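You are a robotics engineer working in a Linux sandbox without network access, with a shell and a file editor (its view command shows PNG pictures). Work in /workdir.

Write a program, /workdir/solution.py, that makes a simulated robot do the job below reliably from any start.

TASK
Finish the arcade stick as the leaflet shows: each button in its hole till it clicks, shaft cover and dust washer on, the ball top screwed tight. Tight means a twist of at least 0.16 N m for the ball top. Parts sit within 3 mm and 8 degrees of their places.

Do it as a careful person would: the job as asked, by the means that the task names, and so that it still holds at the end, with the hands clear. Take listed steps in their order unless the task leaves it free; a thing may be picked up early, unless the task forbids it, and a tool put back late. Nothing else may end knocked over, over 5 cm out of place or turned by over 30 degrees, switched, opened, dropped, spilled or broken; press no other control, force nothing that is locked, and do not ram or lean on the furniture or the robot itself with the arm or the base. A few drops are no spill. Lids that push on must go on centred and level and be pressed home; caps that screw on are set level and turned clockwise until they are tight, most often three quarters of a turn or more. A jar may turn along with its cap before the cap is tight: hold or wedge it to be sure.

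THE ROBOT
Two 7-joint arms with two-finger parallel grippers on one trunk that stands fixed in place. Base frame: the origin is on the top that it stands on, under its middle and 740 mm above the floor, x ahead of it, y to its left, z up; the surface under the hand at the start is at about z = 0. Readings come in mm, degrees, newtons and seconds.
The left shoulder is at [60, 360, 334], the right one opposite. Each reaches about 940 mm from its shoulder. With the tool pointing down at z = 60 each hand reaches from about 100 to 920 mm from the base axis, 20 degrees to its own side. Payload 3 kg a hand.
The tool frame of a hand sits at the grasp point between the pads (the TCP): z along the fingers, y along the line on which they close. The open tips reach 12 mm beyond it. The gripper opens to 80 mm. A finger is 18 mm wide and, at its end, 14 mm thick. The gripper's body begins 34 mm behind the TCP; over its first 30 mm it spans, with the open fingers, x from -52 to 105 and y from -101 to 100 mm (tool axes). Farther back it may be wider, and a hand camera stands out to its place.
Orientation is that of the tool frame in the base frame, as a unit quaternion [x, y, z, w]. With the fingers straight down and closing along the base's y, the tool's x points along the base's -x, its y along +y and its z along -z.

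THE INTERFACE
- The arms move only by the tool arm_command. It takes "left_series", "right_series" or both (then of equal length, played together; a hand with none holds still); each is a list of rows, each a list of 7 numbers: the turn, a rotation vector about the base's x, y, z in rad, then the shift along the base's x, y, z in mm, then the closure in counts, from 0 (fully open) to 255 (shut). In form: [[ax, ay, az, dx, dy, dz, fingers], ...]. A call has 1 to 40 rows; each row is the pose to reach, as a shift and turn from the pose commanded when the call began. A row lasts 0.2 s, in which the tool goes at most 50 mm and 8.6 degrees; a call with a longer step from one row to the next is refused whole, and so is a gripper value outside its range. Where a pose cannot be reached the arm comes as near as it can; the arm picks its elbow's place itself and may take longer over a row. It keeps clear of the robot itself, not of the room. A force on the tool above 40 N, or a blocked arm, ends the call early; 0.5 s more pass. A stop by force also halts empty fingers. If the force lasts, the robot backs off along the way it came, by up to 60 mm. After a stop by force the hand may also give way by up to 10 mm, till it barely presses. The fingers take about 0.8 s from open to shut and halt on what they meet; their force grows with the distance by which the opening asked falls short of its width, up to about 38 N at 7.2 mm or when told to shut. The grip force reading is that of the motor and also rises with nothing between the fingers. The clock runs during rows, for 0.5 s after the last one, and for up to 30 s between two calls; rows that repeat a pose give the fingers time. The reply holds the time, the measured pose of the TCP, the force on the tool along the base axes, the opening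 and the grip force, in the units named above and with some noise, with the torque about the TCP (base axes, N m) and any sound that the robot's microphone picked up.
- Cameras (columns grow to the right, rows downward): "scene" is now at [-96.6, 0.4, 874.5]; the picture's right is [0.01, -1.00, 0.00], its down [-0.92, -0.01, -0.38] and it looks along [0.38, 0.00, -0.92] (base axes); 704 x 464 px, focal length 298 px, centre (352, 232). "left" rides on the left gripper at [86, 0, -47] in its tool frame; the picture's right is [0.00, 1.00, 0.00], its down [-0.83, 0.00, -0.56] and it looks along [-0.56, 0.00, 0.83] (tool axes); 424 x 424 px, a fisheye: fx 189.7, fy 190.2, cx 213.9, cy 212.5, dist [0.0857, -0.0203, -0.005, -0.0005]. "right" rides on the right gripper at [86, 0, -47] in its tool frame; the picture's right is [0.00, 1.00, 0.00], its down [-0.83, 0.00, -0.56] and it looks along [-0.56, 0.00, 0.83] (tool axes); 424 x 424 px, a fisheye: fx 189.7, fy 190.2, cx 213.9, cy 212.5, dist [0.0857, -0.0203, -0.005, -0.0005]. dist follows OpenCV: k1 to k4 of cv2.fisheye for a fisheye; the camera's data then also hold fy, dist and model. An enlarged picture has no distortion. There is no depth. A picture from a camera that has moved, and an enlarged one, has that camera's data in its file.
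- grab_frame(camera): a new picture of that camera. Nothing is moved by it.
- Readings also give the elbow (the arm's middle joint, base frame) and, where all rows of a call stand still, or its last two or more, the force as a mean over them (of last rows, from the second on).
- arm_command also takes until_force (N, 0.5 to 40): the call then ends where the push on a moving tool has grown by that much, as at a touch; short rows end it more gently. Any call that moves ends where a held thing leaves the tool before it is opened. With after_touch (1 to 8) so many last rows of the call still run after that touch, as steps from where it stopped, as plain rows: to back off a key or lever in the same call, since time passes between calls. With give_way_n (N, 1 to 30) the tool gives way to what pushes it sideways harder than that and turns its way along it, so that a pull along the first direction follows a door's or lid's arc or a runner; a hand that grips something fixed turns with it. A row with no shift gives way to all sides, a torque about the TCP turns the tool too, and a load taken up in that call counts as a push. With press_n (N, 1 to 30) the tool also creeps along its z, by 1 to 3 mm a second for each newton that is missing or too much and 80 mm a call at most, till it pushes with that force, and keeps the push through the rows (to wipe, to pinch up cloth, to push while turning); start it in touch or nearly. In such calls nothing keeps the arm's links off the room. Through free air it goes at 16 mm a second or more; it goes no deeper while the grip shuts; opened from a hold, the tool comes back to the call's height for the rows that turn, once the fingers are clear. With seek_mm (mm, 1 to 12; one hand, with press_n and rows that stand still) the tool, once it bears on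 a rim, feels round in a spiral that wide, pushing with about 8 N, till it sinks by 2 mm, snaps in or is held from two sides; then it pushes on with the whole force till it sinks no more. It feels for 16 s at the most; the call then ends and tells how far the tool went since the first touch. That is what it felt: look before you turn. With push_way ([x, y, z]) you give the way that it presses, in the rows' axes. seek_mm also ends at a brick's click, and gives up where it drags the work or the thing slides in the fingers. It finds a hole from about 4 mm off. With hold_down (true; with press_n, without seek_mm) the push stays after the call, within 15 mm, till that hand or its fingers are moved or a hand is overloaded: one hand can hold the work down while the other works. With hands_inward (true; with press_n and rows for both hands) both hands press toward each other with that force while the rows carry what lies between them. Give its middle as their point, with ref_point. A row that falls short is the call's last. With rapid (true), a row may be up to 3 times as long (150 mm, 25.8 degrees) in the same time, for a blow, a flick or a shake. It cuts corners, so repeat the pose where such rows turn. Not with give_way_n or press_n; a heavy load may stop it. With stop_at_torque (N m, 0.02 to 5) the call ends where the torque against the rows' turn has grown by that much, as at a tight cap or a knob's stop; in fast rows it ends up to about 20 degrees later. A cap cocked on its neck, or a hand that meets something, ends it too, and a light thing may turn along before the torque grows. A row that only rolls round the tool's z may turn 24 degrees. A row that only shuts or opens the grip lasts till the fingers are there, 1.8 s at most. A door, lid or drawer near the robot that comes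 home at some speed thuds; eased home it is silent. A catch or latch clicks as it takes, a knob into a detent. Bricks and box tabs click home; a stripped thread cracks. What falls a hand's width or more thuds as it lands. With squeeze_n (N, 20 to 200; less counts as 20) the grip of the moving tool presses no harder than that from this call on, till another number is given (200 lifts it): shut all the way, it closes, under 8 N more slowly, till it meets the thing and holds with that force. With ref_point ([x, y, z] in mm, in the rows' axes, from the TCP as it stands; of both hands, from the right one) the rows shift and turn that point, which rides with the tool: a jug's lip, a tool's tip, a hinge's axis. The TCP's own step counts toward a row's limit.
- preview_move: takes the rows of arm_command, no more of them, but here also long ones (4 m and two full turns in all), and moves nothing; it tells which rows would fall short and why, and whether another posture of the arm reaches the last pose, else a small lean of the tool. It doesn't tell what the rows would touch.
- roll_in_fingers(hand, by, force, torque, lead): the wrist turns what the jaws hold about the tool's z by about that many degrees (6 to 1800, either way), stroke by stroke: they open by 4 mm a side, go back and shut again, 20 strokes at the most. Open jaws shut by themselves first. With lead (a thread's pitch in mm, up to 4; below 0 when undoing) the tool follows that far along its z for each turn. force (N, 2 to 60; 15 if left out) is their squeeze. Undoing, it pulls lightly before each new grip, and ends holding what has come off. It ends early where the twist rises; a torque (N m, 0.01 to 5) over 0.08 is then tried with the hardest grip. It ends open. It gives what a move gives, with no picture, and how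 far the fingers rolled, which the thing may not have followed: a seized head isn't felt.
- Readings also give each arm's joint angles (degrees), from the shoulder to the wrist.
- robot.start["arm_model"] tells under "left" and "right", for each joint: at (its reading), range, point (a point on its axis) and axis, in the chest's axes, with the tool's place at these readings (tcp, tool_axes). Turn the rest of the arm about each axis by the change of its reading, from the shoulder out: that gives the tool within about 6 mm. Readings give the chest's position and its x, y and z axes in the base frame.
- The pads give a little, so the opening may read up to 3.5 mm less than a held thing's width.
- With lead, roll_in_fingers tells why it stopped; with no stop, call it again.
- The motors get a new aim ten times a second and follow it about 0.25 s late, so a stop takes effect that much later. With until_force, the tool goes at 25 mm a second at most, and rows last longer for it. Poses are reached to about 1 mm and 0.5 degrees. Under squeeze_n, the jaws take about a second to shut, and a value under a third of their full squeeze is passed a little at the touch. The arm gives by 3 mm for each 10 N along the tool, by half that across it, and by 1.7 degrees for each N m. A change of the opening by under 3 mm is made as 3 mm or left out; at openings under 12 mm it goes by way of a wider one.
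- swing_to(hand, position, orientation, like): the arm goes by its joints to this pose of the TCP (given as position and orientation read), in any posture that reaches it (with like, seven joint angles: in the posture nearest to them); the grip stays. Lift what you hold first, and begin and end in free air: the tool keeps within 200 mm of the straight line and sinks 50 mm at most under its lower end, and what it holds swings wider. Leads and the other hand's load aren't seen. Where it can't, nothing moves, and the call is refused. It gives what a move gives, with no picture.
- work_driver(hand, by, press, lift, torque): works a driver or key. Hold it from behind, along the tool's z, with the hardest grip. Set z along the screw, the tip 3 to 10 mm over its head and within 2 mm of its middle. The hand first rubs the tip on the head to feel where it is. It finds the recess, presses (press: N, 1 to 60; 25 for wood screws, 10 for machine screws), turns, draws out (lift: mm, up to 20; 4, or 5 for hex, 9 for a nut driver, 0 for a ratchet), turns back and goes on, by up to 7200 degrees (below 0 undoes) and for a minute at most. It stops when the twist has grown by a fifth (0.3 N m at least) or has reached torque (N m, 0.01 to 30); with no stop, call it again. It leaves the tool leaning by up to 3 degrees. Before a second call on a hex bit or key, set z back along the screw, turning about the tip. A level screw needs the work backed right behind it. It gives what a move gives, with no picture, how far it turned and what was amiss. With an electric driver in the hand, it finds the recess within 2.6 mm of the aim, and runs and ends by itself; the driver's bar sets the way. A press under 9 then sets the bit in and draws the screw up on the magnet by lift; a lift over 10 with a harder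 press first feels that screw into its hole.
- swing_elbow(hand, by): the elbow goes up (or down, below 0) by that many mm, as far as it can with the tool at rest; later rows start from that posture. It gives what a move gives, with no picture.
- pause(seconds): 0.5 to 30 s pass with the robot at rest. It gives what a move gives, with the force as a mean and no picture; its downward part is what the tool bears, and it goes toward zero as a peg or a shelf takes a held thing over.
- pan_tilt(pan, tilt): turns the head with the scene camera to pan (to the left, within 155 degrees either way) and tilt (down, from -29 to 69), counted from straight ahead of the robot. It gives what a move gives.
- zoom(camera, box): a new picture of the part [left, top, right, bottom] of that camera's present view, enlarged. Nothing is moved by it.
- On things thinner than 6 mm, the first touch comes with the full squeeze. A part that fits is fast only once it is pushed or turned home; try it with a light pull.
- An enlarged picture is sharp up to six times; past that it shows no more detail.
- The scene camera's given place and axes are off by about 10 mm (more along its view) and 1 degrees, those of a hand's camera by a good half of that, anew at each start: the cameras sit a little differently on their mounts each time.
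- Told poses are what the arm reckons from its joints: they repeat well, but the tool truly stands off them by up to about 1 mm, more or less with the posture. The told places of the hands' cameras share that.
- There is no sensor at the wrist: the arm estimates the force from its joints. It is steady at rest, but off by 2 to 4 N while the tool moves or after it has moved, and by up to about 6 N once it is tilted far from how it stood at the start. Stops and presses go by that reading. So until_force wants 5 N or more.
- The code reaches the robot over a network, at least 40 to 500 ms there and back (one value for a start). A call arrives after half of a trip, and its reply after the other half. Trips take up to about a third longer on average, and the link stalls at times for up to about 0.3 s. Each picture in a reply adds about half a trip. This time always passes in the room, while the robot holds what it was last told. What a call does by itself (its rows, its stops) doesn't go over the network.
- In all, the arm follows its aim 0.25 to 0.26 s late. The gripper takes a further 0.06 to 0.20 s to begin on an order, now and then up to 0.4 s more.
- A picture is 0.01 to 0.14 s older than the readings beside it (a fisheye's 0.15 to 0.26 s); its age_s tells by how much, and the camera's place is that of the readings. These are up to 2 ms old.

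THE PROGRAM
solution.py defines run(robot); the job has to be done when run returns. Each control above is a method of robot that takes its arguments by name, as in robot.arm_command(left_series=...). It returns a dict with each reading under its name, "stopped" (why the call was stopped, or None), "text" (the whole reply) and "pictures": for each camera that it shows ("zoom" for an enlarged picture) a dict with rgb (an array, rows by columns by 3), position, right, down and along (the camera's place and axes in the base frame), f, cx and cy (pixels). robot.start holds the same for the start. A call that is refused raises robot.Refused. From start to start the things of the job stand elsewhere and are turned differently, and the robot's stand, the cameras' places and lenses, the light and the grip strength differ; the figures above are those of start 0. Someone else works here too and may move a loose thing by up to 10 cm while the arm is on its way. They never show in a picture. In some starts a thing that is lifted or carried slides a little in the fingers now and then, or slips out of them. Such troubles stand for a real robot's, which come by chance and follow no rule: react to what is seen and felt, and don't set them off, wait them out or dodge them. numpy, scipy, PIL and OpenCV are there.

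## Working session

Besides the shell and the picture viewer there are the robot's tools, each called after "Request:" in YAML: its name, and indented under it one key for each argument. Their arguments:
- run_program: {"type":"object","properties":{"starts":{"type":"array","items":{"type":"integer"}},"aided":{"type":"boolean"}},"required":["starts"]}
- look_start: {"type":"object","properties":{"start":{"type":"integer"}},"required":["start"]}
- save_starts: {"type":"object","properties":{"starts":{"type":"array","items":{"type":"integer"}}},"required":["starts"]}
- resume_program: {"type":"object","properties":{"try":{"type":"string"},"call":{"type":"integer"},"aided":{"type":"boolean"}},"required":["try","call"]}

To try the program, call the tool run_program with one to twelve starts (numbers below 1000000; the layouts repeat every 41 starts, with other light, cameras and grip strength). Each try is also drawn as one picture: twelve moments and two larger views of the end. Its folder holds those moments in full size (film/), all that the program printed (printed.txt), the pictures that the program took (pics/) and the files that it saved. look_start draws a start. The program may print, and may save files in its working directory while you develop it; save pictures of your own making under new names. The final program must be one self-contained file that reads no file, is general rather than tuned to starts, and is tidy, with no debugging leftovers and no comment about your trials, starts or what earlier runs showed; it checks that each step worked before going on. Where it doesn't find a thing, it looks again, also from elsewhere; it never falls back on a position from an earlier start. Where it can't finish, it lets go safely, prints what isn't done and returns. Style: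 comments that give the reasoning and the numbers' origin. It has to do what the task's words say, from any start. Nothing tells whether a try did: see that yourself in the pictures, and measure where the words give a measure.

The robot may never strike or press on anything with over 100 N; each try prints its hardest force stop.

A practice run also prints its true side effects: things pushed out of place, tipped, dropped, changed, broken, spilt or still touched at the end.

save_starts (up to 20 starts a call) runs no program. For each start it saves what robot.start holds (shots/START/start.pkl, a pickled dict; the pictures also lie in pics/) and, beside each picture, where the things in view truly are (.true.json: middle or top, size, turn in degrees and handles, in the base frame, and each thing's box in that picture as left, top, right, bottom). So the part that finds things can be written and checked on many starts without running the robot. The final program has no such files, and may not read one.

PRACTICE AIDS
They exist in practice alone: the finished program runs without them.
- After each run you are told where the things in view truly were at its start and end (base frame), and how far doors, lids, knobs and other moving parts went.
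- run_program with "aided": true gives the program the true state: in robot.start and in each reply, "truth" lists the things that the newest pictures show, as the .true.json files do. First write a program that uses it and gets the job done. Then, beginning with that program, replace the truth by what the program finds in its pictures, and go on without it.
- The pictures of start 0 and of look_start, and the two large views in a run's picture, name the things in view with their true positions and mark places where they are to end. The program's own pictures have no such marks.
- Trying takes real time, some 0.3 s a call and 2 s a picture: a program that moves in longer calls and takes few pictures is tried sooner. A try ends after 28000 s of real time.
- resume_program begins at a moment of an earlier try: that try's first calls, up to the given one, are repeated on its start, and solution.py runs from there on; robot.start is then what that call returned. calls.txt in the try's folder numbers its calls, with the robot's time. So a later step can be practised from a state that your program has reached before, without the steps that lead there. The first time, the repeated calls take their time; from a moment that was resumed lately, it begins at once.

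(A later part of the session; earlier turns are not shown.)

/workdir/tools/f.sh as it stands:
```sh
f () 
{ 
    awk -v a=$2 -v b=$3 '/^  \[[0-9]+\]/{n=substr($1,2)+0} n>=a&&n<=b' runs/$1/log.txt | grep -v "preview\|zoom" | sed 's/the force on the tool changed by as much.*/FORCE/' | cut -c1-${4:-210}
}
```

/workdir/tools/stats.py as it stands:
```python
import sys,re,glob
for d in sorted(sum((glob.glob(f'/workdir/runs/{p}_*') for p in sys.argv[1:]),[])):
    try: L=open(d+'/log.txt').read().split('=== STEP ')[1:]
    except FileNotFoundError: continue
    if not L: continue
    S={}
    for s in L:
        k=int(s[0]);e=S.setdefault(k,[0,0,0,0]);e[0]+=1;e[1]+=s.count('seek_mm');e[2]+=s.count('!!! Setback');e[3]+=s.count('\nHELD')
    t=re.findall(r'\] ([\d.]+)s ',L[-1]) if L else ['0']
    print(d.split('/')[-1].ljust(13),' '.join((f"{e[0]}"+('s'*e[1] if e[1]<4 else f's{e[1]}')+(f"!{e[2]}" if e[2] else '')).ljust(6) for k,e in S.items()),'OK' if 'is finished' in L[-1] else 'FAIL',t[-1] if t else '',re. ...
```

Request:
run_program:
  starts: [20,21,22,23,24,25,26,27,28,29,30]

```text
start 20: the program ran to its end; ended at 876 s after 440 calls; force stops 1, the hardest at 40 N; side effects: none; picture: runs/040_start20/film.png
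truly, at the start (base frame, mm): arcade stick case middle [352.0, -76.0, 45.0], turned -100.0 degrees; shaft cover middle [91.0, 119.0, 14.0], turned 48.0 degrees; dust washer middle [381.0, 163.0, 23.0], turned -85.0 degrees; large blue button middle [545.0, -351.0, 14.0], turned -106.0 degrees; large yellow button middle [195.0, -83.0, 14.0], turned -122.0 degrees; large red button middle [345.0, -323.0, 14.0], turned 35.0 degrees; large green button middle [256.0, -285.0, 14.0], turned -145.0 degrees; large red button middle [453.0, -324.0, 14.0], turned -41.0 degrees; large blue button middle [190.0, -166.0, 14.0], turned 110.0 degrees; small orange button middle [254.0, 129.0, 14.0], turned -170.0 degrees; ball top middle [139.0, 109.0, 16.0], turned 8.0 degrees; arcade stick leaflet middle [589.0, -58.0, 133.0], turned -91.0 degrees; peg board middle [405.0, 143.0, 13.0], turned -85.0 degrees; hard drive middle [408.0, 267.0, 54.0], turned -90.0 degrees; hard drive middle [408.0, 305.0, 54.0], turned -90.0 degrees; antenna middle [334.0, 261.0, 47.0], turned -90.0 degrees
truly, at the end (base frame, mm): arcade stick case middle [352.0, -75.0, 45.0], turned -100.0 degrees; shaft cover middle [357.0, 3.0, 66.0], turned 48.0 degrees; dust washer middle [358.0, 3.0, 53.0], turned -85.0 degrees; large blue button middle [320.0, -157.0, 47.0], turned 60.0 degrees; large yellow button middle [367.0, -128.0, 47.0], turned -124.0 degrees; large red button middle [329.0, -119.0, 47.0], turned 32.0 degrees; large green button middle [324.0, -79.0, 47.0], turned -145.0 degrees; large red button middle [359.0, -164.0, 47.0], turned -41.0 degrees; large blue button middle [361.0, -89.0, 47.0], turned 109.0 degrees; small orange button middle [413.0, -64.0, 47.0], turned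 -171.0 degrees; ball top middle [357.0, 3.0, 97.0], turned 86.0 degrees; server frame middle [320.0, 585.0, 25.0], turned -90.0 degrees; drive spacer middle [465.0, 585.0, 10.0], turned -90.0 degrees; game server leaflet middle [618.0, 585.0, 133.0], turned -90.0 degrees; card holder middle [340.0, 847.0, 11.0], turned -90.0 degrees
[96] Setback: no yellow button is at [196. -86.]
[440] The arcade stick is finished.

start 21: the program ran to its end; ended at 973 s after 481 calls; force stops 0; side effects: none; picture: runs/040_start21/film.png
truly, at the start (base frame, mm): arcade stick case middle [319.0, 24.0, 45.0], turned -88.0 degrees; shaft cover middle [440.0, 79.0, 14.0], turned 140.0 degrees; dust washer middle [375.0, 253.0, 23.0], turned -83.0 degrees; large blue button middle [428.0, -194.0, 14.0], turned -138.0 degrees; large yellow button middle [274.0, 202.0, 14.0], turned 60.0 degrees; large red button middle [304.0, -248.0, 14.0], turned 86.0 degrees; large green button middle [212.0, -209.0, 14.0], turned -155.0 degrees; large red button middle [458.0, 141.0, 14.0], turned 67.0 degrees; large blue button middle [151.0, -7.0, 14.0], turned -60.0 degrees; small orange button middle [187.0, 152.0, 14.0], turned -170.0 degrees; ball top middle [82.0, 188.0, 16.0], turned -36.0 degrees; arcade stick leaflet middle [595.0, 24.0, 133.0], turned -90.0 degrees; hard drive middle [408.0, 405.0, 54.0], turned -90.0 degrees; hard drive middle [408.0, 443.0, 54.0], turned -90.0 degrees; hard drive middle [408.0, 367.0, 54.0], turned -90.0 degrees; hard drive middle [408.0, 481.0, 54.0], turned -90.0 degrees
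truly, at the end (base frame, mm): arcade stick case middle [318.0, 24.0, 45.0], turned -88.0 degrees; shaft cover middle [307.0, 102.0, 66.0], turned 141.0 degrees; dust washer middle [307.0, 101.0, 53.0], turned -84.0 degrees; large blue button middle [304.0, -62.0, 47.0], turned -141.0 degrees; large yellow button middle [344.0, -24.0, 47.0], turned 62.0 degrees; large red button middle [305.0, -23.0, 47.0], turned 88.0 degrees; large green button middle [291.0, 15.0, 47.0], turned -154.0 degrees; large red button middle [343.0, -61.0, 47.0], turned 66.0 degrees; large blue button middle [330.0, 13.0, 47.0], turned -58.0 degrees; small orange button middle [375.0, 48.0, 47.0], turned -172.0 degrees; ball top middle [307.0, 102.0, 97.0], turned 73.0 degrees; server frame middle [320.0, 685.0, 25.0], turned -90.0 degrees; hard drive middle [408.0, 481.0, 54.0], turned -90.0 degrees; thumb nut middle [334.0, 481.0, 26.0], turned -90.0 degrees; drive spacer middle [465.0, 685.0, 10.0], turned -90.0 degrees; hard drive middle [408.0, 443.0, 54.0], turned -90.0 degrees
[170] Setback: no blue button is at [ 430. -194.]
[218] Setback: no red button is at [ 81. 188.]
[481] The arcade stick is finished.

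start 22: the program ran to its end; ended at 1142 s after 515 calls; force stops 0; side effects: none; picture: runs/040_start22/film.png
truly, at the start (base frame, mm): arcade stick case middle [340.0, 71.0, 45.0], turned -90.0 degrees; shaft cover middle [150.0, 210.0, 14.0], turned -78.0 degrees; dust washer middle [366.0, 333.0, 23.0], turned -93.0 degrees; large blue button middle [276.0, -166.0, 14.0], turned 128.0 degrees; large yellow button middle [61.0, 225.0, 14.0], turned 123.0 degrees; large red button middle [162.0, -14.0, 14.0], turned 100.0 degrees; large green button middle [421.0, -193.0, 14.0], turned -70.0 degrees; large red button middle [269.0, -243.0, 14.0], turned -149.0 degrees; large blue button middle [109.0, -10.0, 14.0], turned 94.0 degrees; small orange button middle [202.0, 280.0, 14.0], turned -57.0 degrees; ball top middle [186.0, 136.0, 16.0], turned 73.0 degrees; arcade stick leaflet middle [573.0, -20.0, 133.0], turned -92.0 degrees; hard drive middle [408.0, 455.0, 54.0], turned -90.0 degrees; hard drive middle [408.0, 493.0, 54.0], turned -90.0 degrees; hard drive middle [408.0, 417.0, 54.0], turned -90.0 degrees; hard drive middle [408.0, 531.0, 54.0], turned -90.0 degrees
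truly, at the end (base frame, mm): arcade stick case middle [340.0, 71.0, 45.0], turned -90.0 degrees; shaft cover middle [331.0, 149.0, 66.0], turned -88.0 degrees; dust washer middle [331.0, 150.0, 53.0], turned -94.0 degrees; large blue button middle [323.0, -15.0, 47.0], turned 131.0 degrees; large yellow button middle [364.0, 22.0, 47.0], turned 110.0 degrees; large red button middle [362.0, -15.0, 47.0], turned 99.0 degrees; large green button middle [313.0, 63.0, 47.0], turned -63.0 degrees; large red button middle [325.0, 24.0, 47.0], turned -148.0 degrees; large blue button middle [352.0, 59.0, 47.0], turned 65.0 degrees; small orange button middle [398.0, 93.0, 47.0], turned -147.0 degrees; ball top middle [331.0, 149.0, 97.0], turned 151.0 degrees; hard drive middle [408.0, 531.0, 54.0], turned -90.0 degrees; thumb nut middle [334.0, 531.0, 26.0], turned -90.0 degrees; hard drive middle [408.0, 493.0, 54.0], turned -90.0 degrees; server frame middle [320.0, 735.0, 25.0], turned -90.0 degrees; large heat sink middle [272.0, 519.0, 35.0], turned -90.0 degrees
[229] Setback: the blue button is not between the fingers
[279] Setback: no red button is at [187. 135.]
[515] The arcade stick is finished.

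start 23: the program ran to its end; ended at 927 s after 451 calls; force stops 0; side effects: none; picture: runs/040_start23/film.png
truly, at the start (base frame, mm): arcade stick case middle [330.0, -5.0, 45.0], turned -87.0 degrees; shaft cover middle [174.0, 1.0, 14.0], turned 24.0 degrees; dust washer middle [367.0, 224.0, 23.0], turned -80.0 degrees; large blue button middle [92.0, -149.0, 14.0], turned 68.0 degrees; large yellow button middle [168.0, 152.0, 14.0], turned -100.0 degrees; large red button middle [468.0, -65.0, 14.0], turned 83.0 degrees; large green button middle [236.0, -250.0, 14.0], turned -113.0 degrees; large red button middle [124.0, -34.0, 14.0], turned 30.0 degrees; large blue button middle [365.0, -263.0, 14.0], turned 38.0 degrees; small orange button middle [206.0, 213.0, 14.0], turned -167.0 degrees; ball top middle [129.0, 210.0, 16.0], turned -15.0 degrees; arcade stick leaflet middle [600.0, -25.0, 133.0], turned -90.0 degrees; hard drive middle [408.0, 317.0, 54.0], turned -90.0 degrees; hard drive middle [408.0, 355.0, 54.0], turned -90.0 degrees; hard drive middle [408.0, 393.0, 54.0], turned -90.0 degrees; peg board middle [392.0, 206.0, 13.0], turned -80.0 degrees
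truly, at the end (base frame, mm): arcade stick case middle [329.0, -5.0, 45.0], turned -87.0 degrees; shaft cover middle [317.0, 73.0, 66.0], turned 23.0 degrees; dust washer middle [317.0, 73.0, 53.0], turned -79.0 degrees; large blue button middle [342.0, -16.0, 47.0], turned 69.0 degrees; large yellow button middle [356.0, -53.0, 47.0], turned -101.0 degrees; large red button middle [317.0, -53.0, 47.0], turned 83.0 degrees; large green button middle [303.0, -14.0, 47.0], turned -111.0 degrees; large red button middle [356.0, -90.0, 47.0], turned 61.0 degrees; large blue button middle [317.0, -92.0, 47.0], turned 38.0 degrees; small orange button middle [386.0, 20.0, 47.0], turned -169.0 degrees; ball top middle [317.0, 72.0, 97.0], turned 71.0 degrees; server frame middle [320.0, 635.0, 25.0], turned -90.0 degrees; drive spacer middle [465.0, 635.0, 10.0], turned -90.0 degrees; hard drive middle [408.0, 431.0, 54.0], turned -90.0 degrees; game server leaflet middle [618.0, 635.0, 133.0], turned -90.0 degrees; thumb nut middle [334.0, 431.0, 26.0], turned -90.0 degrees
[451] The arcade stick is finished.

start 24: the program ran to its end; ended at 1018 s after 448 calls; force stops 0; side effects: none; picture: runs/040_start24/film.png
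truly, at the start (base frame, mm): arcade stick case middle [325.0, -13.0, 45.0], turned -1.0 degrees; shaft cover middle [486.0, 231.0, 6.0], turned 56.0 degrees; dust washer middle [385.0, 284.0, 23.0], turned -77.0 degrees; large blue button middle [441.0, -274.0, 14.0], turned -138.0 degrees; large yellow button middle [361.0, 156.0, 14.0], turned 86.0 degrees; large red button middle [348.0, -174.0, 14.0], turned -100.0 degrees; large green button middle [211.0, -229.0, 14.0], turned 166.0 degrees; large red button middle [208.0, 132.0, 14.0], turned -43.0 degrees; large blue button middle [183.0, -161.0, 14.0], turned 160.0 degrees; small orange button middle [263.0, 278.0, 14.0], turned -53.0 degrees; ball top middle [427.0, 131.0, 16.0], turned -54.0 degrees; hard drive middle [408.0, 367.0, 54.0], turned -90.0 degrees; hard drive middle [408.0, 405.0, 54.0], turned -90.0 degrees; arcade stick leaflet middle [609.0, 93.0, 133.0], turned -87.0 degrees; peg board middle [412.0, 267.0, 13.0], turned -77.0 degrees; hard drive middle [408.0, 443.0, 54.0], turned -90.0 degrees
truly, at the end (base frame, mm): arcade stick case middle [323.0, -11.0, 45.0], turned -2.0 degrees; shaft cover middle [245.0, -16.0, 66.0], turned 20.0 degrees; dust washer middle [245.0, -16.0, 53.0], turned -77.0 degrees; large blue button middle [408.0, -31.0, 47.0], turned -137.0 degrees; large yellow button middle [373.0, 11.0, 47.0], turned 83.0 degrees; large red button middle [370.0, -28.0, 47.0], turned -103.0 degrees; large green button middle [330.0, -38.0, 47.0], turned 163.0 degrees; large red button middle [410.0, 8.0, 47.0], turned -44.0 degrees; large blue button middle [336.0, 1.0, 47.0], turned 160.0 degrees; small orange button middle [303.0, 48.0, 47.0], turned -58.0 degrees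; ball top middle [245.0, -16.0, 97.0], turned -18.0 degrees; server frame middle [320.0, 685.0, 25.0], turned -90.0 degrees; hard drive middle [408.0, 481.0, 54.0], turned -90.0 degrees; thumb nut middle [334.0, 481.0, 26.0], turned -90.0 degrees; drive spacer middle [465.0, 685.0, 10.0], turned -90.0 degrees; hard drive middle [408.0, 443.0, 54.0], turned -90.0 degrees
[448] The arcade stick is finished.

start 25: the program ran to its end; ended at 953 s after 486 calls; force stops 1, the hardest at 40 N; side effects: none; picture: runs/040_start25/film.png
truly, at the start (base frame, mm): arcade stick case middle [320.0, -15.0, 45.0], turned -90.0 degrees; shaft cover middle [455.0, 89.0, 14.0], turned 120.0 degrees; dust washer middle [320.0, 246.0, 23.0], turned -87.0 degrees; large blue button middle [211.0, -353.0, 14.0], turned 17.0 degrees; large yellow button middle [133.0, 79.0, 14.0], turned -157.0 degrees; large red button middle [492.0, -240.0, 14.0], turned 0.0 degrees; large green button middle [208.0, -190.0, 14.0], turned -35.0 degrees; large red button middle [308.0, -223.0, 14.0], turned -167.0 degrees; large blue button middle [140.0, -87.0, 14.0], turned 118.0 degrees; small orange button middle [455.0, 43.0, 14.0], turned -145.0 degrees; ball top middle [165.0, 247.0, 16.0], turned -72.0 degrees; arcade stick leaflet middle [608.0, 71.0, 133.0], turned -86.0 degrees; hard drive middle [408.0, 317.0, 54.0], turned -90.0 degrees; hard drive middle [408.0, 355.0, 54.0], turned -90.0 degrees; hard drive middle [408.0, 393.0, 54.0], turned -90.0 degrees; antenna middle [334.0, 311.0, 47.0], turned -90.0 degrees
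truly, at the end (base frame, mm): arcade stick case middle [320.0, -15.0, 45.0], turned -90.0 degrees; shaft cover middle [312.0, 63.0, 66.0], turned 119.0 degrees; dust washer middle [311.0, 63.0, 53.0], turned -87.0 degrees; large blue button middle [303.0, -101.0, 47.0], turned 72.0 degrees; large yellow button middle [344.0, -64.0, 47.0], turned -156.0 degrees; large red button middle [342.0, -101.0, 47.0], turned 4.0 degrees; large green button middle [293.0, -23.0, 47.0], turned -35.0 degrees; large red button middle [305.0, -62.0, 47.0], turned -164.0 degrees; large blue button middle [332.0, -27.0, 47.0], turned 118.0 degrees; small orange button middle [378.0, 7.0, 47.0], turned -145.0 degrees; ball top middle [311.0, 63.0, 97.0], turned 53.0 degrees; server frame middle [320.0, 635.0, 25.0], turned -90.0 degrees; drive spacer middle [465.0, 635.0, 10.0], turned -90.0 degrees; hard drive middle [408.0, 431.0, 54.0], turned -90.0 degrees; game server leaflet middle [618.0, 635.0, 133.0], turned -90.0 degrees; thumb nut middle [334.0, 431.0, 26.0], turned -90.0 degrees
[224] Setback: no red button is at [165. 245.]
[486] The arcade stick is finished.

start 26: the program ran to its end; ended at 1118 s after 534 calls; force stops 0; side effects: none; picture: runs/040_start26/film.png
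truly, at the start (base frame, mm): arcade stick case middle [320.0, 35.0, 45.0], turned -90.0 degrees; shaft cover middle [381.0, 185.0, 6.0], turned -1.0 degrees; dust washer middle [332.0, 270.0, 23.0], turned -91.0 degrees; large blue button middle [404.0, -180.0, 14.0], turned -81.0 degrees; large yellow button middle [518.0, 291.0, 14.0], turned 20.0 degrees; large red button middle [144.0, -69.0, 14.0], turned 81.0 degrees; large green button middle [188.0, 86.0, 14.0], turned 151.0 degrees; large red button middle [449.0, -10.0, 14.0], turned 157.0 degrees; large blue button middle [330.0, -265.0, 14.0], turned -109.0 degrees; small orange button middle [208.0, 261.0, 14.0], turned 170.0 degrees; ball top middle [117.0, 223.0, 16.0], turned -157.0 degrees; hard drive middle [408.0, 481.0, 54.0], turned -90.0 degrees; hard drive middle [408.0, 443.0, 54.0], turned -90.0 degrees; hard drive middle [408.0, 405.0, 54.0], turned -90.0 degrees; hard drive middle [408.0, 367.0, 54.0], turned -90.0 degrees; arcade stick leaflet middle [596.0, 27.0, 133.0], turned -87.0 degrees
truly, at the end (base frame, mm): arcade stick case middle [320.0, 35.0, 45.0], turned -90.0 degrees; shaft cover middle [312.0, 113.0, 66.0], turned -146.0 degrees; dust washer middle [312.0, 112.0, 53.0], turned -90.0 degrees; large blue button middle [303.0, -51.0, 47.0], turned -56.0 degrees; large yellow button middle [344.0, -14.0, 47.0], turned 19.0 degrees; large red button middle [342.0, -51.0, 47.0], turned 81.0 degrees; large green button middle [293.0, 27.0, 47.0], turned 150.0 degrees; large red button middle [305.0, -12.0, 47.0], turned 157.0 degrees; large blue button middle [332.0, 23.0, 47.0], turned -109.0 degrees; small orange button middle [378.0, 57.0, 47.0], turned 170.0 degrees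; ball top middle [312.0, 113.0, 97.0], turned -75.0 degrees; server frame middle [320.0, 685.0, 25.0], turned -90.0 degrees; hard drive middle [408.0, 481.0, 54.0], turned -90.0 degrees; thumb nut middle [334.0, 481.0, 26.0], turned -90.0 degrees; drive spacer middle [465.0, 685.0, 10.0], turned -90.0 degrees; hard drive middle [408.0, 443.0, 54.0], turned -90.0 degrees
[139] Setback: the blue button is not between the fingers
[534] The arcade stick is finished.

start 27: the program ran to its end; ended at 1243 s after 617 calls; force stops 0; side effects: none; picture: runs/040_start27/film.png
truly, at the start (base frame, mm): arcade stick case middle [308.0, -173.0, 45.0], turned -96.0 degrees; dust washer middle [377.0, 62.0, 23.0], turned -97.0 degrees; large blue button middle [359.0, -379.0, 14.0], turned 78.0 degrees; large yellow button middle [123.0, 64.0, 14.0], turned -85.0 degrees; large red button middle [185.0, -420.0, 14.0], turned 133.0 degrees; large green button middle [426.0, -369.0, 14.0], turned -103.0 degrees; large red button middle [447.0, -214.0, 14.0], turned -51.0 degrees; large blue button middle [360.0, -482.0, 14.0], turned 8.0 degrees; small orange button middle [151.0, -86.0, 14.0], turned -120.0 degrees; ball top middle [284.0, 7.0, 16.0], turned -37.0 degrees; arcade stick leaflet middle [597.0, -231.0, 133.0], turned -91.0 degrees; peg board middle [397.0, 38.0, 13.0], turned -97.0 degrees; hard drive middle [408.0, 167.0, 54.0], turned -90.0 degrees; hard drive middle [408.0, 205.0, 54.0], turned -90.0 degrees; antenna middle [334.0, 161.0, 47.0], turned -90.0 degrees; hard drive middle [408.0, 243.0, 54.0], turned -90.0 degrees
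truly, at the end (base frame, mm): arcade stick case middle [307.0, -173.0, 45.0], turned -96.0 degrees; shaft cover middle [307.0, -94.0, 66.0], turned -78.0 degrees; dust washer middle [306.0, -95.0, 53.0], turned -96.0 degrees; large blue button middle [318.0, -186.0, 47.0], turned -121.0 degrees; large yellow button middle [326.0, -224.0, 47.0], turned -129.0 degrees; large red button middle [288.0, -218.0, 47.0], turned 118.0 degrees; large green button middle [280.0, -178.0, 47.0], turned -102.0 degrees; large red button middle [321.0, -260.0, 47.0], turned -66.0 degrees; large blue button middle [282.0, -256.0, 47.0], turned 142.0 degrees; small orange button middle [367.0, -156.0, 47.0], turned -119.0 degrees; ball top middle [307.0, -94.0, 97.0], turned -28.0 degrees; card holder middle [340.0, 747.0, 11.0], turned -90.0 degrees; server frame middle [320.0, 485.0, 25.0], turned -90.0 degrees; drive spacer middle [465.0, 485.0, 10.0], turned -90.0 degrees
[175] Setback: the blue button is not between the fingers
[307] Setback: no red button is at [285.   7.]
[617] The arcade stick is finished.

start 28: the program ran to its end; ended at 1030 s after 622 calls; force stops 1, the hardest at 40 N; side effects: none; picture: runs/040_start28/film.png
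truly, at the start (base frame, mm): arcade stick case middle [290.0, -1.0, 45.0], turned 90.0 degrees; dust washer middle [341.0, 287.0, 23.0], turned -97.0 degrees; large blue button middle [559.0, -180.0, 14.0], turned 57.0 degrees; large yellow button middle [185.0, 279.0, 14.0], turned 84.0 degrees; large red button middle [324.0, -221.0, 14.0], turned -151.0 degrees; large green button middle [243.0, -286.0, 14.0], turned 95.0 degrees; large red button middle [439.0, -193.0, 14.0], turned -42.0 degrees; large blue button middle [96.0, -44.0, 14.0], turned 20.0 degrees; small orange button middle [410.0, 169.0, 14.0], turned 50.0 degrees; ball top middle [182.0, 208.0, 16.0], turned 112.0 degrees; arcade stick leaflet middle [599.0, 119.0, 133.0], turned -88.0 degrees; hard drive middle [408.0, 367.0, 54.0], turned -90.0 degrees; hard drive middle [408.0, 405.0, 54.0], turned -90.0 degrees; hard drive middle [408.0, 443.0, 54.0], turned -90.0 degrees; hard drive middle [408.0, 481.0, 54.0], turned -90.0 degrees; antenna middle [334.0, 399.0, 47.0], turned -90.0 degrees
truly, at the end (base frame, mm): arcade stick case middle [290.0, -2.0, 45.0], turned 90.0 degrees; shaft cover middle [298.0, -80.0, 66.0], turned -33.0 degrees; dust washer middle [298.0, -80.0, 53.0], turned -1.0 degrees; large blue button middle [278.0, 10.0, 47.0], turned 57.0 degrees; large yellow button middle [266.0, 47.0, 47.0], turned 84.0 degrees; large red button middle [305.0, 45.0, 47.0], turned -153.0 degrees; large green button middle [317.0, 6.0, 47.0], turned 99.0 degrees; large red button middle [268.0, 84.0, 47.0], turned -27.0 degrees; large blue button middle [307.0, 84.0, 47.0], turned -101.0 degrees; small orange button middle [232.0, -24.0, 47.0], turned 20.0 degrees; ball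 top middle [298.0, -80.0, 97.0], turned -29.0 degrees; server frame middle [320.0, 685.0, 25.0], turned -90.0 degrees; hard drive middle [408.0, 481.0, 54.0], turned -90.0 degrees; thumb nut middle [334.0, 481.0, 26.0], turned -90.0 degrees; drive spacer middle [465.0, 685.0, 10.0], turned -90.0 degrees; hard drive middle [408.0, 443.0, 54.0], turned -90.0 degrees
[309] Setback: the green button is cocked in its hole
[549] Setback: the right arm has no free way back
[622] The arcade stick is finished.

start 29: the program ran to its end; ended at 877 s after 445 calls; force stops 0; side effects: none; picture: runs/040_start29/film.png
truly, at the start (base frame, mm): arcade stick case middle [312.0, -96.0, 45.0], turned -93.0 degrees; dust washer middle [350.0, 148.0, 23.0], turned -99.0 degrees; large blue button middle [355.0, -305.0, 14.0], turned -149.0 degrees; large yellow button middle [207.0, 89.0, 14.0], turned -109.0 degrees; large red button middle [446.0, -251.0, 14.0], turned 104.0 degrees; large green button middle [64.0, -128.0, 14.0], turned 38.0 degrees; large red button middle [242.0, -274.0, 14.0], turned 125.0 degrees; large blue button middle [331.0, -365.0, 14.0], turned -89.0 degrees; small orange button middle [448.0, -102.0, 14.0], turned -59.0 degrees; ball top middle [184.0, 195.0, 16.0], turned -164.0 degrees; hard drive middle [408.0, 267.0, 54.0], turned -90.0 degrees; hard drive middle [408.0, 305.0, 54.0], turned -90.0 degrees; hard drive middle [408.0, 343.0, 54.0], turned -90.0 degrees; hard drive middle [408.0, 381.0, 54.0], turned -90.0 degrees; arcade stick leaflet middle [612.0, -142.0, 133.0], turned -91.0 degrees; antenna middle [334.0, 261.0, 47.0], turned -90.0 degrees
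truly, at the end (base frame, mm): arcade stick case middle [312.0, -96.0, 45.0], turned -93.0 degrees; shaft cover middle [308.0, -18.0, 66.0], turned 135.0 degrees; dust washer middle [307.0, -18.0, 53.0], turned -98.0 degrees; large blue button middle [323.0, -109.0, 47.0], turned -118.0 degrees; large yellow button middle [333.0, -147.0, 47.0], turned -125.0 degrees; large red button middle [330.0, -183.0, 47.0], turned 103.0 degrees; large green button middle [285.0, -103.0, 47.0], turned 38.0 degrees; large red button middle [295.0, -143.0, 47.0], turned 126.0 degrees; large blue button middle [291.0, -181.0, 47.0], turned -89.0 degrees; small orange button middle [371.0, -77.0, 47.0], turned -58.0 degrees; ball top middle [308.0, -18.0, 97.0], turned -80.0 degrees; server frame middle [320.0, 585.0, 25.0], turned -90.0 degrees; drive spacer middle [465.0, 585.0, 10.0], turned -90.0 degrees; game server leaflet middle [619.0, 585.0, 133.0], turned -90.0 degrees; card holder middle [340.0, 847.0, 11.0], turned -90.0 degrees
[138] Setback: the blue button is not between the fingers
[445] The arcade stick is finished.

start 30: the program ran to its end; ended at 922 s after 450 calls; force stops 0; side effects: none; picture: runs/040_start30/film.png
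truly, at the start (base frame, mm): arcade stick case middle [310.0, 19.0, 45.0], turned -91.0 degrees; shaft cover middle [168.0, -53.0, 14.0], turned 180.0 degrees; dust washer middle [358.0, 263.0, 23.0], turned -115.0 degrees; large blue button middle [395.0, -271.0, 14.0], turned 82.0 degrees; large yellow button middle [168.0, 205.0, 14.0], turned 161.0 degrees; large red button middle [253.0, -196.0, 14.0], turned -158.0 degrees; large green button middle [337.0, -162.0, 14.0], turned 179.0 degrees; large red button middle [193.0, -165.0, 14.0], turned 59.0 degrees; large blue button middle [181.0, -260.0, 14.0], turned 58.0 degrees; small orange button middle [239.0, 210.0, 14.0], turned -113.0 degrees; ball top middle [394.0, 222.0, 26.0], turned -115.0 degrees; arcade stick leaflet middle [601.0, -40.0, 133.0], turned -88.0 degrees; hard drive middle [408.0, 367.0, 54.0], turned -90.0 degrees; hard drive middle [408.0, 405.0, 54.0], turned -90.0 degrees; hard drive middle [408.0, 443.0, 54.0], turned -90.0 degrees; antenna middle [334.0, 361.0, 47.0], turned -90.0 degrees
truly, at the end (base frame, mm): arcade stick case middle [309.0, 20.0, 45.0], turned -91.0 degrees; shaft cover middle [303.0, 98.0, 66.0], turned -174.0 degrees; dust washer middle [304.0, 98.0, 53.0], turned -115.0 degrees; large blue button middle [321.0, 8.0, 47.0], turned 82.0 degrees; large yellow button middle [332.0, -30.0, 47.0], turned 160.0 degrees; large red button middle [330.0, -66.0, 47.0], turned -158.0 degrees; large green button middle [282.0, 12.0, 47.0], turned 179.0 degrees; large red button middle [293.0, -27.0, 47.0], turned 62.0 degrees; large blue button middle [291.0, -66.0, 47.0], turned 57.0 degrees; small orange button middle [368.0, 41.0, 47.0], turned -112.0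 degrees; ball top middle [303.0, 98.0, 97.0], turned -94.0 degrees; server frame middle [320.0, 685.0, 25.0], turned -90.0 degrees; hard drive middle [408.0, 481.0, 54.0], turned -90.0 degrees; thumb nut middle [334.0, 481.0, 26.0], turned -90.0 degrees; drive spacer middle [465.0, 685.0, 10.0], turned -90.0 degrees; hard drive middle [408.0, 443.0, 54.0], turned -90.0 degrees
[315] Setback: no shaft cover is at [170. -55.]
[450] The arcade stick is finished.
```

```bash
cd /workdir; python3 tools/stats.py 040; for d in runs/040_*; do echo -n "$d clicks: "; grep -c "snap\|click" $d/log.txt | tr '\n' ' '; echo -n "seated: "; grep "^SEATED" $d/log.txt | awk '{printf "%s ", $4}'; echo; grep "rose to the torque" $d/log.txt | sed 's/.*w [0-9.]* //' | cut -c1-200; done; ls runs/040_start20 | grep -v "^v[0-9]"
```

```text
040_start20   1      2!1    1      1s     1      1s     1      1      1      1      OK 875.8 ['63']
040_start21   1s     1      1      2!1    2!1    1      1      1      1      2      OK 973.3 ['70']
040_start22   1      2      2      2!1    2!1    1      1      1      1s     1      OK 1141.4 ['80']
040_start23   1s     1      1      1      1      1      1      1      1      2      OK 926.8 ['62']
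040_start24   1      1      1      1      1      1      1      2      1      1      OK 1017.6 ['68']
040_start25   1      1      1      2      2!1    1      1      1      1      2      OK 953.0 ['75']
040_start26   1      1s     2!1    1      1      1      1      3      1s     2      OK 1117.6 ['90']
040_start27   1      1      4!1    2      4!1    2      1      1      1      1      OK 1243.4 ['117']
040_start28   1s     1s     1      2      1s     2s!1   1      1      1s     2!1    OK 1029.8 ['73']
040_start29   1      1      2!1    1      1      1      1      1      1      1      OK 876.5 ['64']
040_start30   1      1      1      1s     1      1      1      2!1    1      1      OK 921.8 ['63']
runs/040_start20 clicks: 7 seated: -0.2 -0.34 -0.28 0.14 -0.0 -0.05 -0.16 -0.54 -0.65 -1.46 
fingers rolled: 312.0 | strokes: 4 | stopped: the twist at the wrist rose to the torque asked for
runs/040_start21 clicks: 7 seated: -0.09 -0.16 -0.01 -0.96 -0.59 -0.56 0.1 -0.03 -0.68 -1.13 
fingers rolled: 344.0 | strokes: 5 | stopped: the twist at the wrist rose to the torque asked for
runs/040_start22 clicks: 7 seated: -0.39 -0.21 -0.1 -0.16 -0.2 -0.38 0.03 -0.67 -0.28 -0.87 
fingers rolled: 344.0 | strokes: 5 | stopped: the twist at the wrist rose to the torque asked for
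runs/040_start23 clicks: 7 seated: 0.39 -0.35 -0.07 -0.13 -0.46 -0.41 0.19 -0.2 -0.17 -0.84 
fingers rolled: 354.0 | strokes: 5 | stopped: the twist at the wrist rose to the torque asked for
runs/040_start24 clicks: 7 seated: -0.24 -0.2 -0.19 -0.37 -0.29 -0.38 -0.23 0.05 -0.44 -0.73 
fingers rolled: 332.0 | strokes: 4 | stopped: the twist at the wrist rose to the torque asked for
runs/040_start25 clicks: 7 seated: -0.31 -0.04 -0.34 -0.09 -0.39 -1.16 -0.8 0.26 -0.25 -0.63 
fingers rolled: 303.0 | strokes: 4 | stopped: the twist at the wrist rose to the torque asked for
runs/040_start26 clicks: 7 seated: -0.76 0.32 -0.16 0.11 -0.19 -0.51 -0.84 -0.19 -1.14 -1.58 
fingers rolled: 344.0 | strokes: 5 | stopped: the twist at the wrist rose to the torque asked for
runs/040_start27 clicks: 7 seated: -0.44 -0.42 -0.44 -0.4 -0.59 -0.38 -0.19 -0.96 -0.95 -0.93 
fingers rolled: 332.0 | strokes: 4 | stopped: the twist at the wrist rose to the torque asked for
runs/040_start28 clicks: 7 seated: -0.44 0.38 -0.57 -0.54 -0.46 0.36 -0.9 -0.59 -0.9 -0.14 -0.7 
fingers rolled: 442.0 | strokes: 5 | stopped: the twist at the wrist rose to the torque asked for
runs/040_start29 clicks: 7 seated: -0.27 -0.45 -0.5 -0.01 -0.17 -0.33 -0.52 0.26 -0.63 -1.03 
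fingers rolled: 339.0 | strokes: 5 | stopped: the twist at the wrist rose to the torque asked for
runs/040_start30 clicks: 7 seated: -0.97 0.22 -0.47 -0.03 -0.4 -1.07 -0.08 -0.01 -1.07 -0.45 
fingers rolled: 349.0 | strokes: 5 | stopped: the twist at the wrist rose to the torque asked for
calls.pkl
calls.txt
film
film.png
log.txt
pics
printed.txt
solution.py
views.pkl
```

```bash
cd /workdir; . tools/f.sh; f 040_start22 215 240 170; echo; f 040_start26 128 150 170
```

```text
  [215] 416.9s arm l 8  at [349.7, 59.2, 300.1] f [0.6, -0.6, -0.1] tz -0.11 w 0.0 
  [216] 421.1s arm l 17  at [329.2, 659.1, 399.9] f [2.2, -0.9, 0.1] tz -0.06 w 0.0 
  [217] 422.5s arm l 3  at [330.2, 658.9, 399.8] f [2.9, -1.6, 0.5] tz -0.11 w 0.0 
  [218] 425.0s swi l 0 {'hand': 'left', 'position': [329.6596343626199, 659.4873646673899, 400.0], 'like': [-48.0, -28, 0, 136, 0, 72, -28.0], 'orientation': [-0.17364817
SURVEY red(187,135) red(200,278) red(271,-243) gre(423,-192) blu(279,-166) sha(151,209) dus(365,333) board [364.39 332.71  -0.  ]
LOCATE [ 278.7 -166.3   14.5] 0.88 alone 1.0 [0]
PROSPECTS [322.15 -14.57] [0. 0. 0. 0. 0.] [0. 0. 0. 0. 0.]
  [220] 431.1s swi l 0 {'hand': 'left', 'position': [273.55746348598154, 18.23661724896033, 400.0], 'like': [58.00000000000001, -28, 0, 136, 0, 72, 42.999999999999936], '
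CHOOSE left [ 278.7 -166.3   30.2] yaw -15 pitch 0.0 cost 8.1 best 8.1 crowd 0.0 way [399, 135, 90]
  [222] 434.4s arm l 11  at [279.1, -166.4, 135.1] f [3.6, -0.8, -0.9] tz -0.14 w 42.6 
  [223] 437.2s arm l 5 {'until_force': 12} at [278.7, -166.2, 90.4] f [1.1, -0.4, -0.1] tz 0.01 w 42.6 
EXAMINE blue button spot  | found blue button [ 275.95 -165.76   13.98] tilt 0.8  [('blu', 7, 0.83), ('blu', 16, 0.84)]
CHOOSE left [ 275.85 -165.79   29.68] yaw -15 pitch 0.0 cost 2.9 best 2.9 crowd 0.0 way [135, 135, 89]
  [226] 440.6s arm l 3  at [275.6, -166.2, 89.8] f [1.2, -1.3, 0.7] tz -0.07 w 42.6 
  [227] 442.6s arm l 6  at [275.4, -165.5, 54.3] f [0.2, -0.2, 1.6] tz 0.05 w 42.6 
  [228] 445.4s arm l 10 {'until_force': 8} at [276.5, -166.1, 30.0] f [1.8, -0.1, 1.3] tz 0.1 w 42.6 
  [229] 446.8s arm l 1 {'squeeze_n': 200} at [276.6, -166.0, 30.0] f [1.4, -1.1, 0.1] tz 0.08 w 0.0 
!!! Setback: the blue button is not between the fingers
  [230] 447.8s arm l 1  at [276.6, -166.0, 30.1] f [1.5, -0.9, -0.1] tz 0.08 w 0.0 
  [231] 448.8s arm r 1  at [329.5, -659.2, 400.1] f [-0.8, 0.5, 1.1] tz -0.06 w 80.2 
=== STEP 3 blue button
  [233] 451.5s arm l 6  at [275.9, -165.1, 134.5] f [0.3, 0.4, 0.4] tz -0.13 w 0.0 
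  [234] 453.7s arm l 7  at [420.3, -166.5, 134.8] f [0.1, -2.3, -0.7] tz 0.04 w 0.0 
  [235] 459.0s arm l 23  at [419.5, 659.3, 400.2] f [1.7, -1.7, -0.3] tz -0.16 w 0.0 
  [236] 460.8s arm l 5  at [330.1, 659.7, 400.5] f [2.8, -1.0, 0.3] tz -0.1 w 0.0 
  [237] 462.2s arm l 3  at [330.2, 659.5, 399.5] f [2.6, -1.8, 0.2] tz -0.09 w 0.0 
  [238] 464.5s swi l 0 {'hand': 'left', 'position': [329.6596343626199, 659.4873646673899, 400.0], 'like': [-48.0, -28, 0, 136, 0, 72, -28.0], 'orientation': [-0.17364817
SURVEY red(187,135) red(201,278) red(271,-243) gre(423,-192) blu(187,-135) sha(151,209) dus(365,333) board [364.38 332.71  -0.  ]
LOCATE [ 187.24 -134.57   14.5 ] 1.92 alone 1.0 [0]
PROSPECTS [322.15 -14.57] [0. 0. 0. 0. 0.] [0. 0. 0. 0. 0.]
  [240] 470.5s swi l 0 {'hand': 'left', 'position': [273.55746348598154, 18.23661724896033, 400.0], 'like': [58.00000000000001, -28, 0, 136, 0, 72, 43.00000000000008], 'o

  [128] 221.6s arm l 3  at [330.0, 659.5, 400.4] f [1.2, -1.5, -1.1] tz -0.07 w 0.0 
SURVEY red(116,222) red(206,260) red(450,-10) red(458,646) red(460,686) gre(189,86) blu(333,-266) blu(407,-180) dus(331,270) sha(376,189) sha(484,404) board [330.69 269.8
LOCATE [ 406.63 -179.91   14.5 ] 1.92 alone 1.0 [0]
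PROSPECTS [331.17  24.13] [0. 0. 0. 0. 0.] [0. 0. 0. 0. 0.]
  [130] 227.2s swi r 0 {'hand': 'right', 'position': [417.6157843770537, -174.20454589957097, 400.0], 'like': [27.45364984693221, -28, 0, 136, 0, 72, 42.453649846932194],
CHOOSE right [ 406.63 -179.91   30.2 ] yaw -15 pitch 0.0 cost 5.3 best 5.3 crowd 0.0 way [399, 135, 90]
  [132] 229.8s arm r 9  at [406.2, -180.1, 135.3] f [-0.3, 0.4, -1.1] tz -0.04 w 43.0 
  [133] 232.4s arm r 5 {'until_force': 12} at [406.9, -179.6, 90.2] f [-0.5, 0.1, 1.8] tz 0.14 w 43.0 
EXAMINE blue button spot  | found blue button [ 404.47 -179.92   14.04] tilt 1.0  [('blu', 7, 0.84), ('blu', 16, 0.84)]
CHOOSE right [ 404.34 -179.9    29.74] yaw -15 pitch 0.0 cost 3.1 best 3.1 crowd 0.0 way [135, 135, 89]
  [136] 235.6s arm r 3  at [404.5, -180.1, 90.1] f [1.0, 0.1, 2.2] tz 0.06 w 43.0 
  [137] 237.4s arm r 6  at [404.4, -180.1, 54.4] f [0.5, 0.1, -0.2] tz 0.16 w 43.0 
  [138] 240.1s arm r 10 {'until_force': 8} at [404.1, -179.6, 29.7] f [1.6, -0.6, 1.2] tz 0.1 w 43.0 
  [139] 241.8s arm r 1 {'squeeze_n': 200} at [404.1, -179.6, 29.7] f [1.7, -0.6, 0.8] tz 0.08 w 0.0 
!!! Setback: the blue button is not between the fingers
  [140] 242.7s arm l 1  at [330.0, 659.5, 400.5] f [1.6, -1.4, -0.8] tz -0.02 w 0.0 
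  [141] 243.5s arm r 1  at [404.1, -179.6, 29.7] f [1.6, -0.6, 0.8] tz 0.08 w 0.0 
=== STEP 2 blue button
  [143] 246.5s arm r 9  at [403.6, -179.6, 299.9] f [1.3, -1.3, -0.4] tz -0.11 w 0.0 
  [144] 249.9s arm r 14  at [329.6, -659.3, 400.1] f [-0.9, -0.6, 1.5] tz 0.04 w 0.0 
  [145] 251.2s arm r 3  at [330.1, -660.3, 400.1] f [0.5, -0.1, 1.5] tz -0.03 w 0.0 
  [146] 253.4s swi r 0 {'hand': 'right', 'position': [329.6596343626199, -659.4873646673899, 400.0], 'like': [-48.0, -28, 0, 136, 0, 72, -28.0], 'orientation': [0.1736481
SURVEY red(116,222) red(206,260) red(450,-10) red(458,646) red(460,686) gre(189,86) blu(333,-266) blu(447,-91) dus(331,270) sha(376,189) sha(484,404) board [330.69 269.81
LOCATE [ 333.02 -265.71   14.5 ] 1.57 alone 1.0 [0]
PROSPECTS [331.17  24.13] [0. 0. 0. 0. 0.] [0. 0. 0. 0. 0.]
  [148] 259.2s swi l 0 {'hand': 'left', 'position': [273.55746348598154, 18.23661724896033, 400.0], 'like': [58.00000000000001, -28, 0, 136, 0, 72, -1.999999999999993], '
CHOOSE left [ 333.02 -265.71   30.2 ] yaw -60 pitch 0.0 cost 9.6 best 8.7 crowd 0.0 way [400, 135, 90]
  [150] 262.4s arm l 12  at [333.4, -265.4, 134.9] f [1.1, 1.0, -0.3] tz 0.05 w 42.2 
```

```bash
cd /workdir; . tools/f.sh; f 040_start28 275 335 200
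```

```text
CHOOSE left [ 243.71 -287.57   30.2 ] yaw -105 pitch 0.0 cost 10.7 best 8.9 crowd 0.0 way [399, 399, 135, 135, 90]
  [282] 460.4s arm l 7  at [420.8, 18.6, 400.4] f [-1.1, 0.2, -0.5] tz -0.03 w 42.2 
  [283] 463.4s arm l 12  at [419.6, -288.0, 134.4] f [-0.5, 0.2, 0.1] tz 0.18 w 42.2 
  [284] 466.4s arm l 7  at [243.7, -287.3, 135.4] f [2.6, -1.4, 0.2] tz -0.15 w 42.2 
  [285] 469.0s arm l 5 {'until_force': 12} at [243.5, -287.5, 89.4] f [0.7, -0.2, 0.7] tz -0.01 w 42.2 
EXAMINE green button spot  | found green button [ 243.41 -286.52   14.1 ] tilt 0.6  [('gre', 7, 0.69), ('gre', 16, 0.69)]
CHOOSE left [ 243.45 -286.44   29.8 ] yaw -105 pitch 0.0 cost 2.6 best 2.6 crowd 0.0 way [135, 135, 89]
  [288] 472.4s arm l 6  at [243.7, -286.8, 55.5] f [0.2, -0.4, 1.9] tz -0.02 w 42.2 
  [289] 475.0s arm l 10 {'until_force': 8} at [243.3, -286.6, 29.5] f [-1.5, -0.4, -0.8] tz -0.05 w 42.2 
  [290] 476.5s arm l 1 {'squeeze_n': 200} at [243.3, -286.5, 29.7] f [-1.6, -0.3, -1.0] tz -0.05 w 32.0 
  [291] 477.9s arm l 4  at [243.7, -286.3, 55.0] f [-0.2, -0.7, -2.5] tz -0.2 w 32.0 
  [292] 479.5s arm l 5  at [243.4, -286.4, 89.2] f [-0.2, 1.1, -2.2] tz 0.02 w 32.0 
CHOOSE left [317.06   7.18  76.13] yaw -105 pitch 0.8 cost 2.9 best 2.9 crowd 0.0 way [135, 135, 104]
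  [294] 481.4s arm l 4  at [243.2, -286.6, 135.1] f [-1.7, -0.3, -0.8] tz -0.02 w 32.0 
  [295] 484.0s arm l 10  at [316.7, 7.0, 134.9] f [-1.0, -1.4, 0.8] tz -0.03 w 32.0 
  [296] 486.1s arm l 4 {'until_force': 12} at [317.5, 7.2, 103.9] f [1.3, 0.7, 1.4] tz 0.04 w 32.0 
HELD [-0.2  -0.14 15.31] axis [ 0.03  0.   -1.  ] support 0.8 
CASE [291.13  -0.19  52.5 ] 90.3 moved [ 1.01  0.61 -0.  ] support 0.71
  [299] 488.1s arm l 5  at [318.3, 7.8, 86.6] f [-0.6, 0.1, 0.5] tz -0.08 w 32.0 
  [300] 491.0s arm l 12 {'until_force': 8} at [316.9, 5.7, 77.9] f [-0.7, -1.0, 0.9] tz 0.01 w 32.0 stopped in row 12 (left hand): FORCE
  [301] 492.6s arm l 5 {'until_force': 18} at [317.0, 5.8, 78.0] f [-4.8, -4.4, 9.2] tz 0.04 w 32.0 
  [302] 500.9s arm l 3 {'press_n': 8, 'seek_mm': 3, 'push_way': [0, 0, -1]} at [316.5, 4.4, 74.4] f [-0.8, -1.8, 1.5] tz -0.1 w 32.0 the left tool went since the first touch: [-0.5, -1.8, -3.6] | stop
  [303] 501.9s arm l 2  at [316.7, 4.5, 74.5] f [-0.6, -1.6, 1.1] tz -0.1 w 32.0 
  [304] 502.9s arm l 1  at [316.7, 4.5, 74.4] f [-0.6, -1.6, 0.8] tz -0.09 w 42.0 
  [305] 504.5s arm l 5  at [316.4, 4.5, 99.1] f [0.0, -0.4, 0.7] tz -0.16 w 42.0 
  [306] 506.3s arm l 1 {'squeeze_n': 20} at [316.4, 4.5, 99.0] f [0.0, -0.4, 0.8] tz -0.17 w 0.0 
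  [307] 508.1s arm l 9 {'until_force': 8} at [317.5, 7.1, 88.0] f [0.0, 0.2, 1.9] tz 0.16 w 0.0 stopped in row 6 (left hand): FORCE
  [308] 509.4s arm l 4  at [318.1, 8.1, 80.2] f [-0.9, -0.3, 2.5] tz 0.02 w 0.0 
  [309] 511.0s arm l 5  at [318.6, 9.3, 106.4] f [0.2, -1.2, 0.5] tz -0.12 w 0.0 
!!! Setback: the green button is cocked in its hole
  [310] 511.8s arm l 1  at [318.6, 9.2, 106.3] f [0.3, -1.2, 0.5] tz -0.12 w 0.0 
  [311] 512.6s arm r 1  at [329.9, -659.4, 400.4] f [-0.4, 1.1, -0.7] tz -0.05 w 0.0 
=== STEP 5 green button
  [313] 515.2s arm l 8  at [318.8, 9.4, 299.6] f [-0.7, -2.0, 0.2] tz -0.05 w 0.0 
  [314] 520.0s arm l 20  at [329.8, 658.7, 400.2] f [-1.5, 0.3, -0.7] tz 0.07 w 0.0 
  [315] 521.2s arm l 3  at [329.6, 660.0, 400.1] f [-2.0, -1.2, -0.3] tz 0.07 w 0.0 
  [316] 526.2s swi l 0 {'hand': 'left', 'position': [329.6596343626199, 659.4873646673899, 400.0], 'like': [-48.0, -28, 0, 136, 0, 72, -28.0], 'orientation': [-0.17364817766693036, 0.9848077530122081,
SURVEY bal(183,207) bal(409,168) gre(312,7) sha(149,56) dus(340,287) board [339.82 286.32  -0.  ]
  [318] 530.6s swi r 0 {'hand': 'right', 'position': [291.4243373573142, -30.07307463814351, 400.0], 'like': [54.95259819542217, -28, 0, 136, 0, 72, -45.0], 'orientation': [0.7657784828474256, -0.6431
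CHOOSE right [318.09   7.95 106.6 ] yaw 100 pitch 0.0 cost 8.2 best 8.1 crowd 0.0 way [400, 135, 106]
  [320] 533.1s arm r 9  at [318.4, 8.1, 135.2] f [-0.2, -0.9, -1.9] tz 0.03 w 49.8 
  [321] 535.1s arm r 4 {'until_force': 12} at [318.2, 7.8, 105.9] f [2.9, 2.3, 0.6] tz 0.1 w 49.8 
CASE [290.84  -0.93  52.5 ] 90.47 moved [-0.3  -0.74 -0.  ] support 0.74
SEATED green button 0.36 
  [324] 537.7s arm r 1 {'squeeze_n': 20} at [318.1, 7.8, 105.9] f [2.9, 2.4, 0.6] tz 0.1 w 0.5 
  [325] 540.5s arm r 11 {'until_force': 8} at [318.0, 7.4, 77.4] f [-0.2, 0.7, 0.7] tz 0.01 w 0.5 
  [326] 543.4s arm r 12 {'until_force': 35} at [318.1, 7.8, 73.4] f [-3.1, -3.0, 17.1] tz 0.11 w 0.5 heard: snap
  [327] 544.8s arm r 4  at [316.8, 6.3, 74.2] f [0.3, 1.7, -0.2] tz -0.05 w 0.5 
  [328] 546.4s arm r 5  at [318.0, 7.5, 106.3] f [-0.5, -0.1, -1.4] tz -0.01 w 0.5 
CASE [290.84  -0.43  52.5 ] 90.38 moved [-0.   0.5  0. ] support 0.72
SEATED green button -0.9 
=== STEP 6 orange button
  [332] 549.4s arm r 8  at [318.0, 7.4, 299.2] f [-1.1, 1.4, -2.0] tz -0.01 w 0.5 
  [333] 553.8s arm r 19  at [330.0, -659.2, 400.7] f [-0.1, 1.4, -2.2] tz -0.13 w 0.5 
  [334] 555.0s arm r 3  at [329.9, -659.2, 399.9] f [1.4, 1.0, -1.4] tz -0.07 w 0.5 
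  [335] 557.0s swi r 0 {'hand': 'right', 'position': [329.6596343626199, -659.4873646673899, 400.0], 'like': [-48.0, -28, 0, 136, 0, 72, -28.0], 'orientation': [0.17364817766693036, 0.9848077530122081
```

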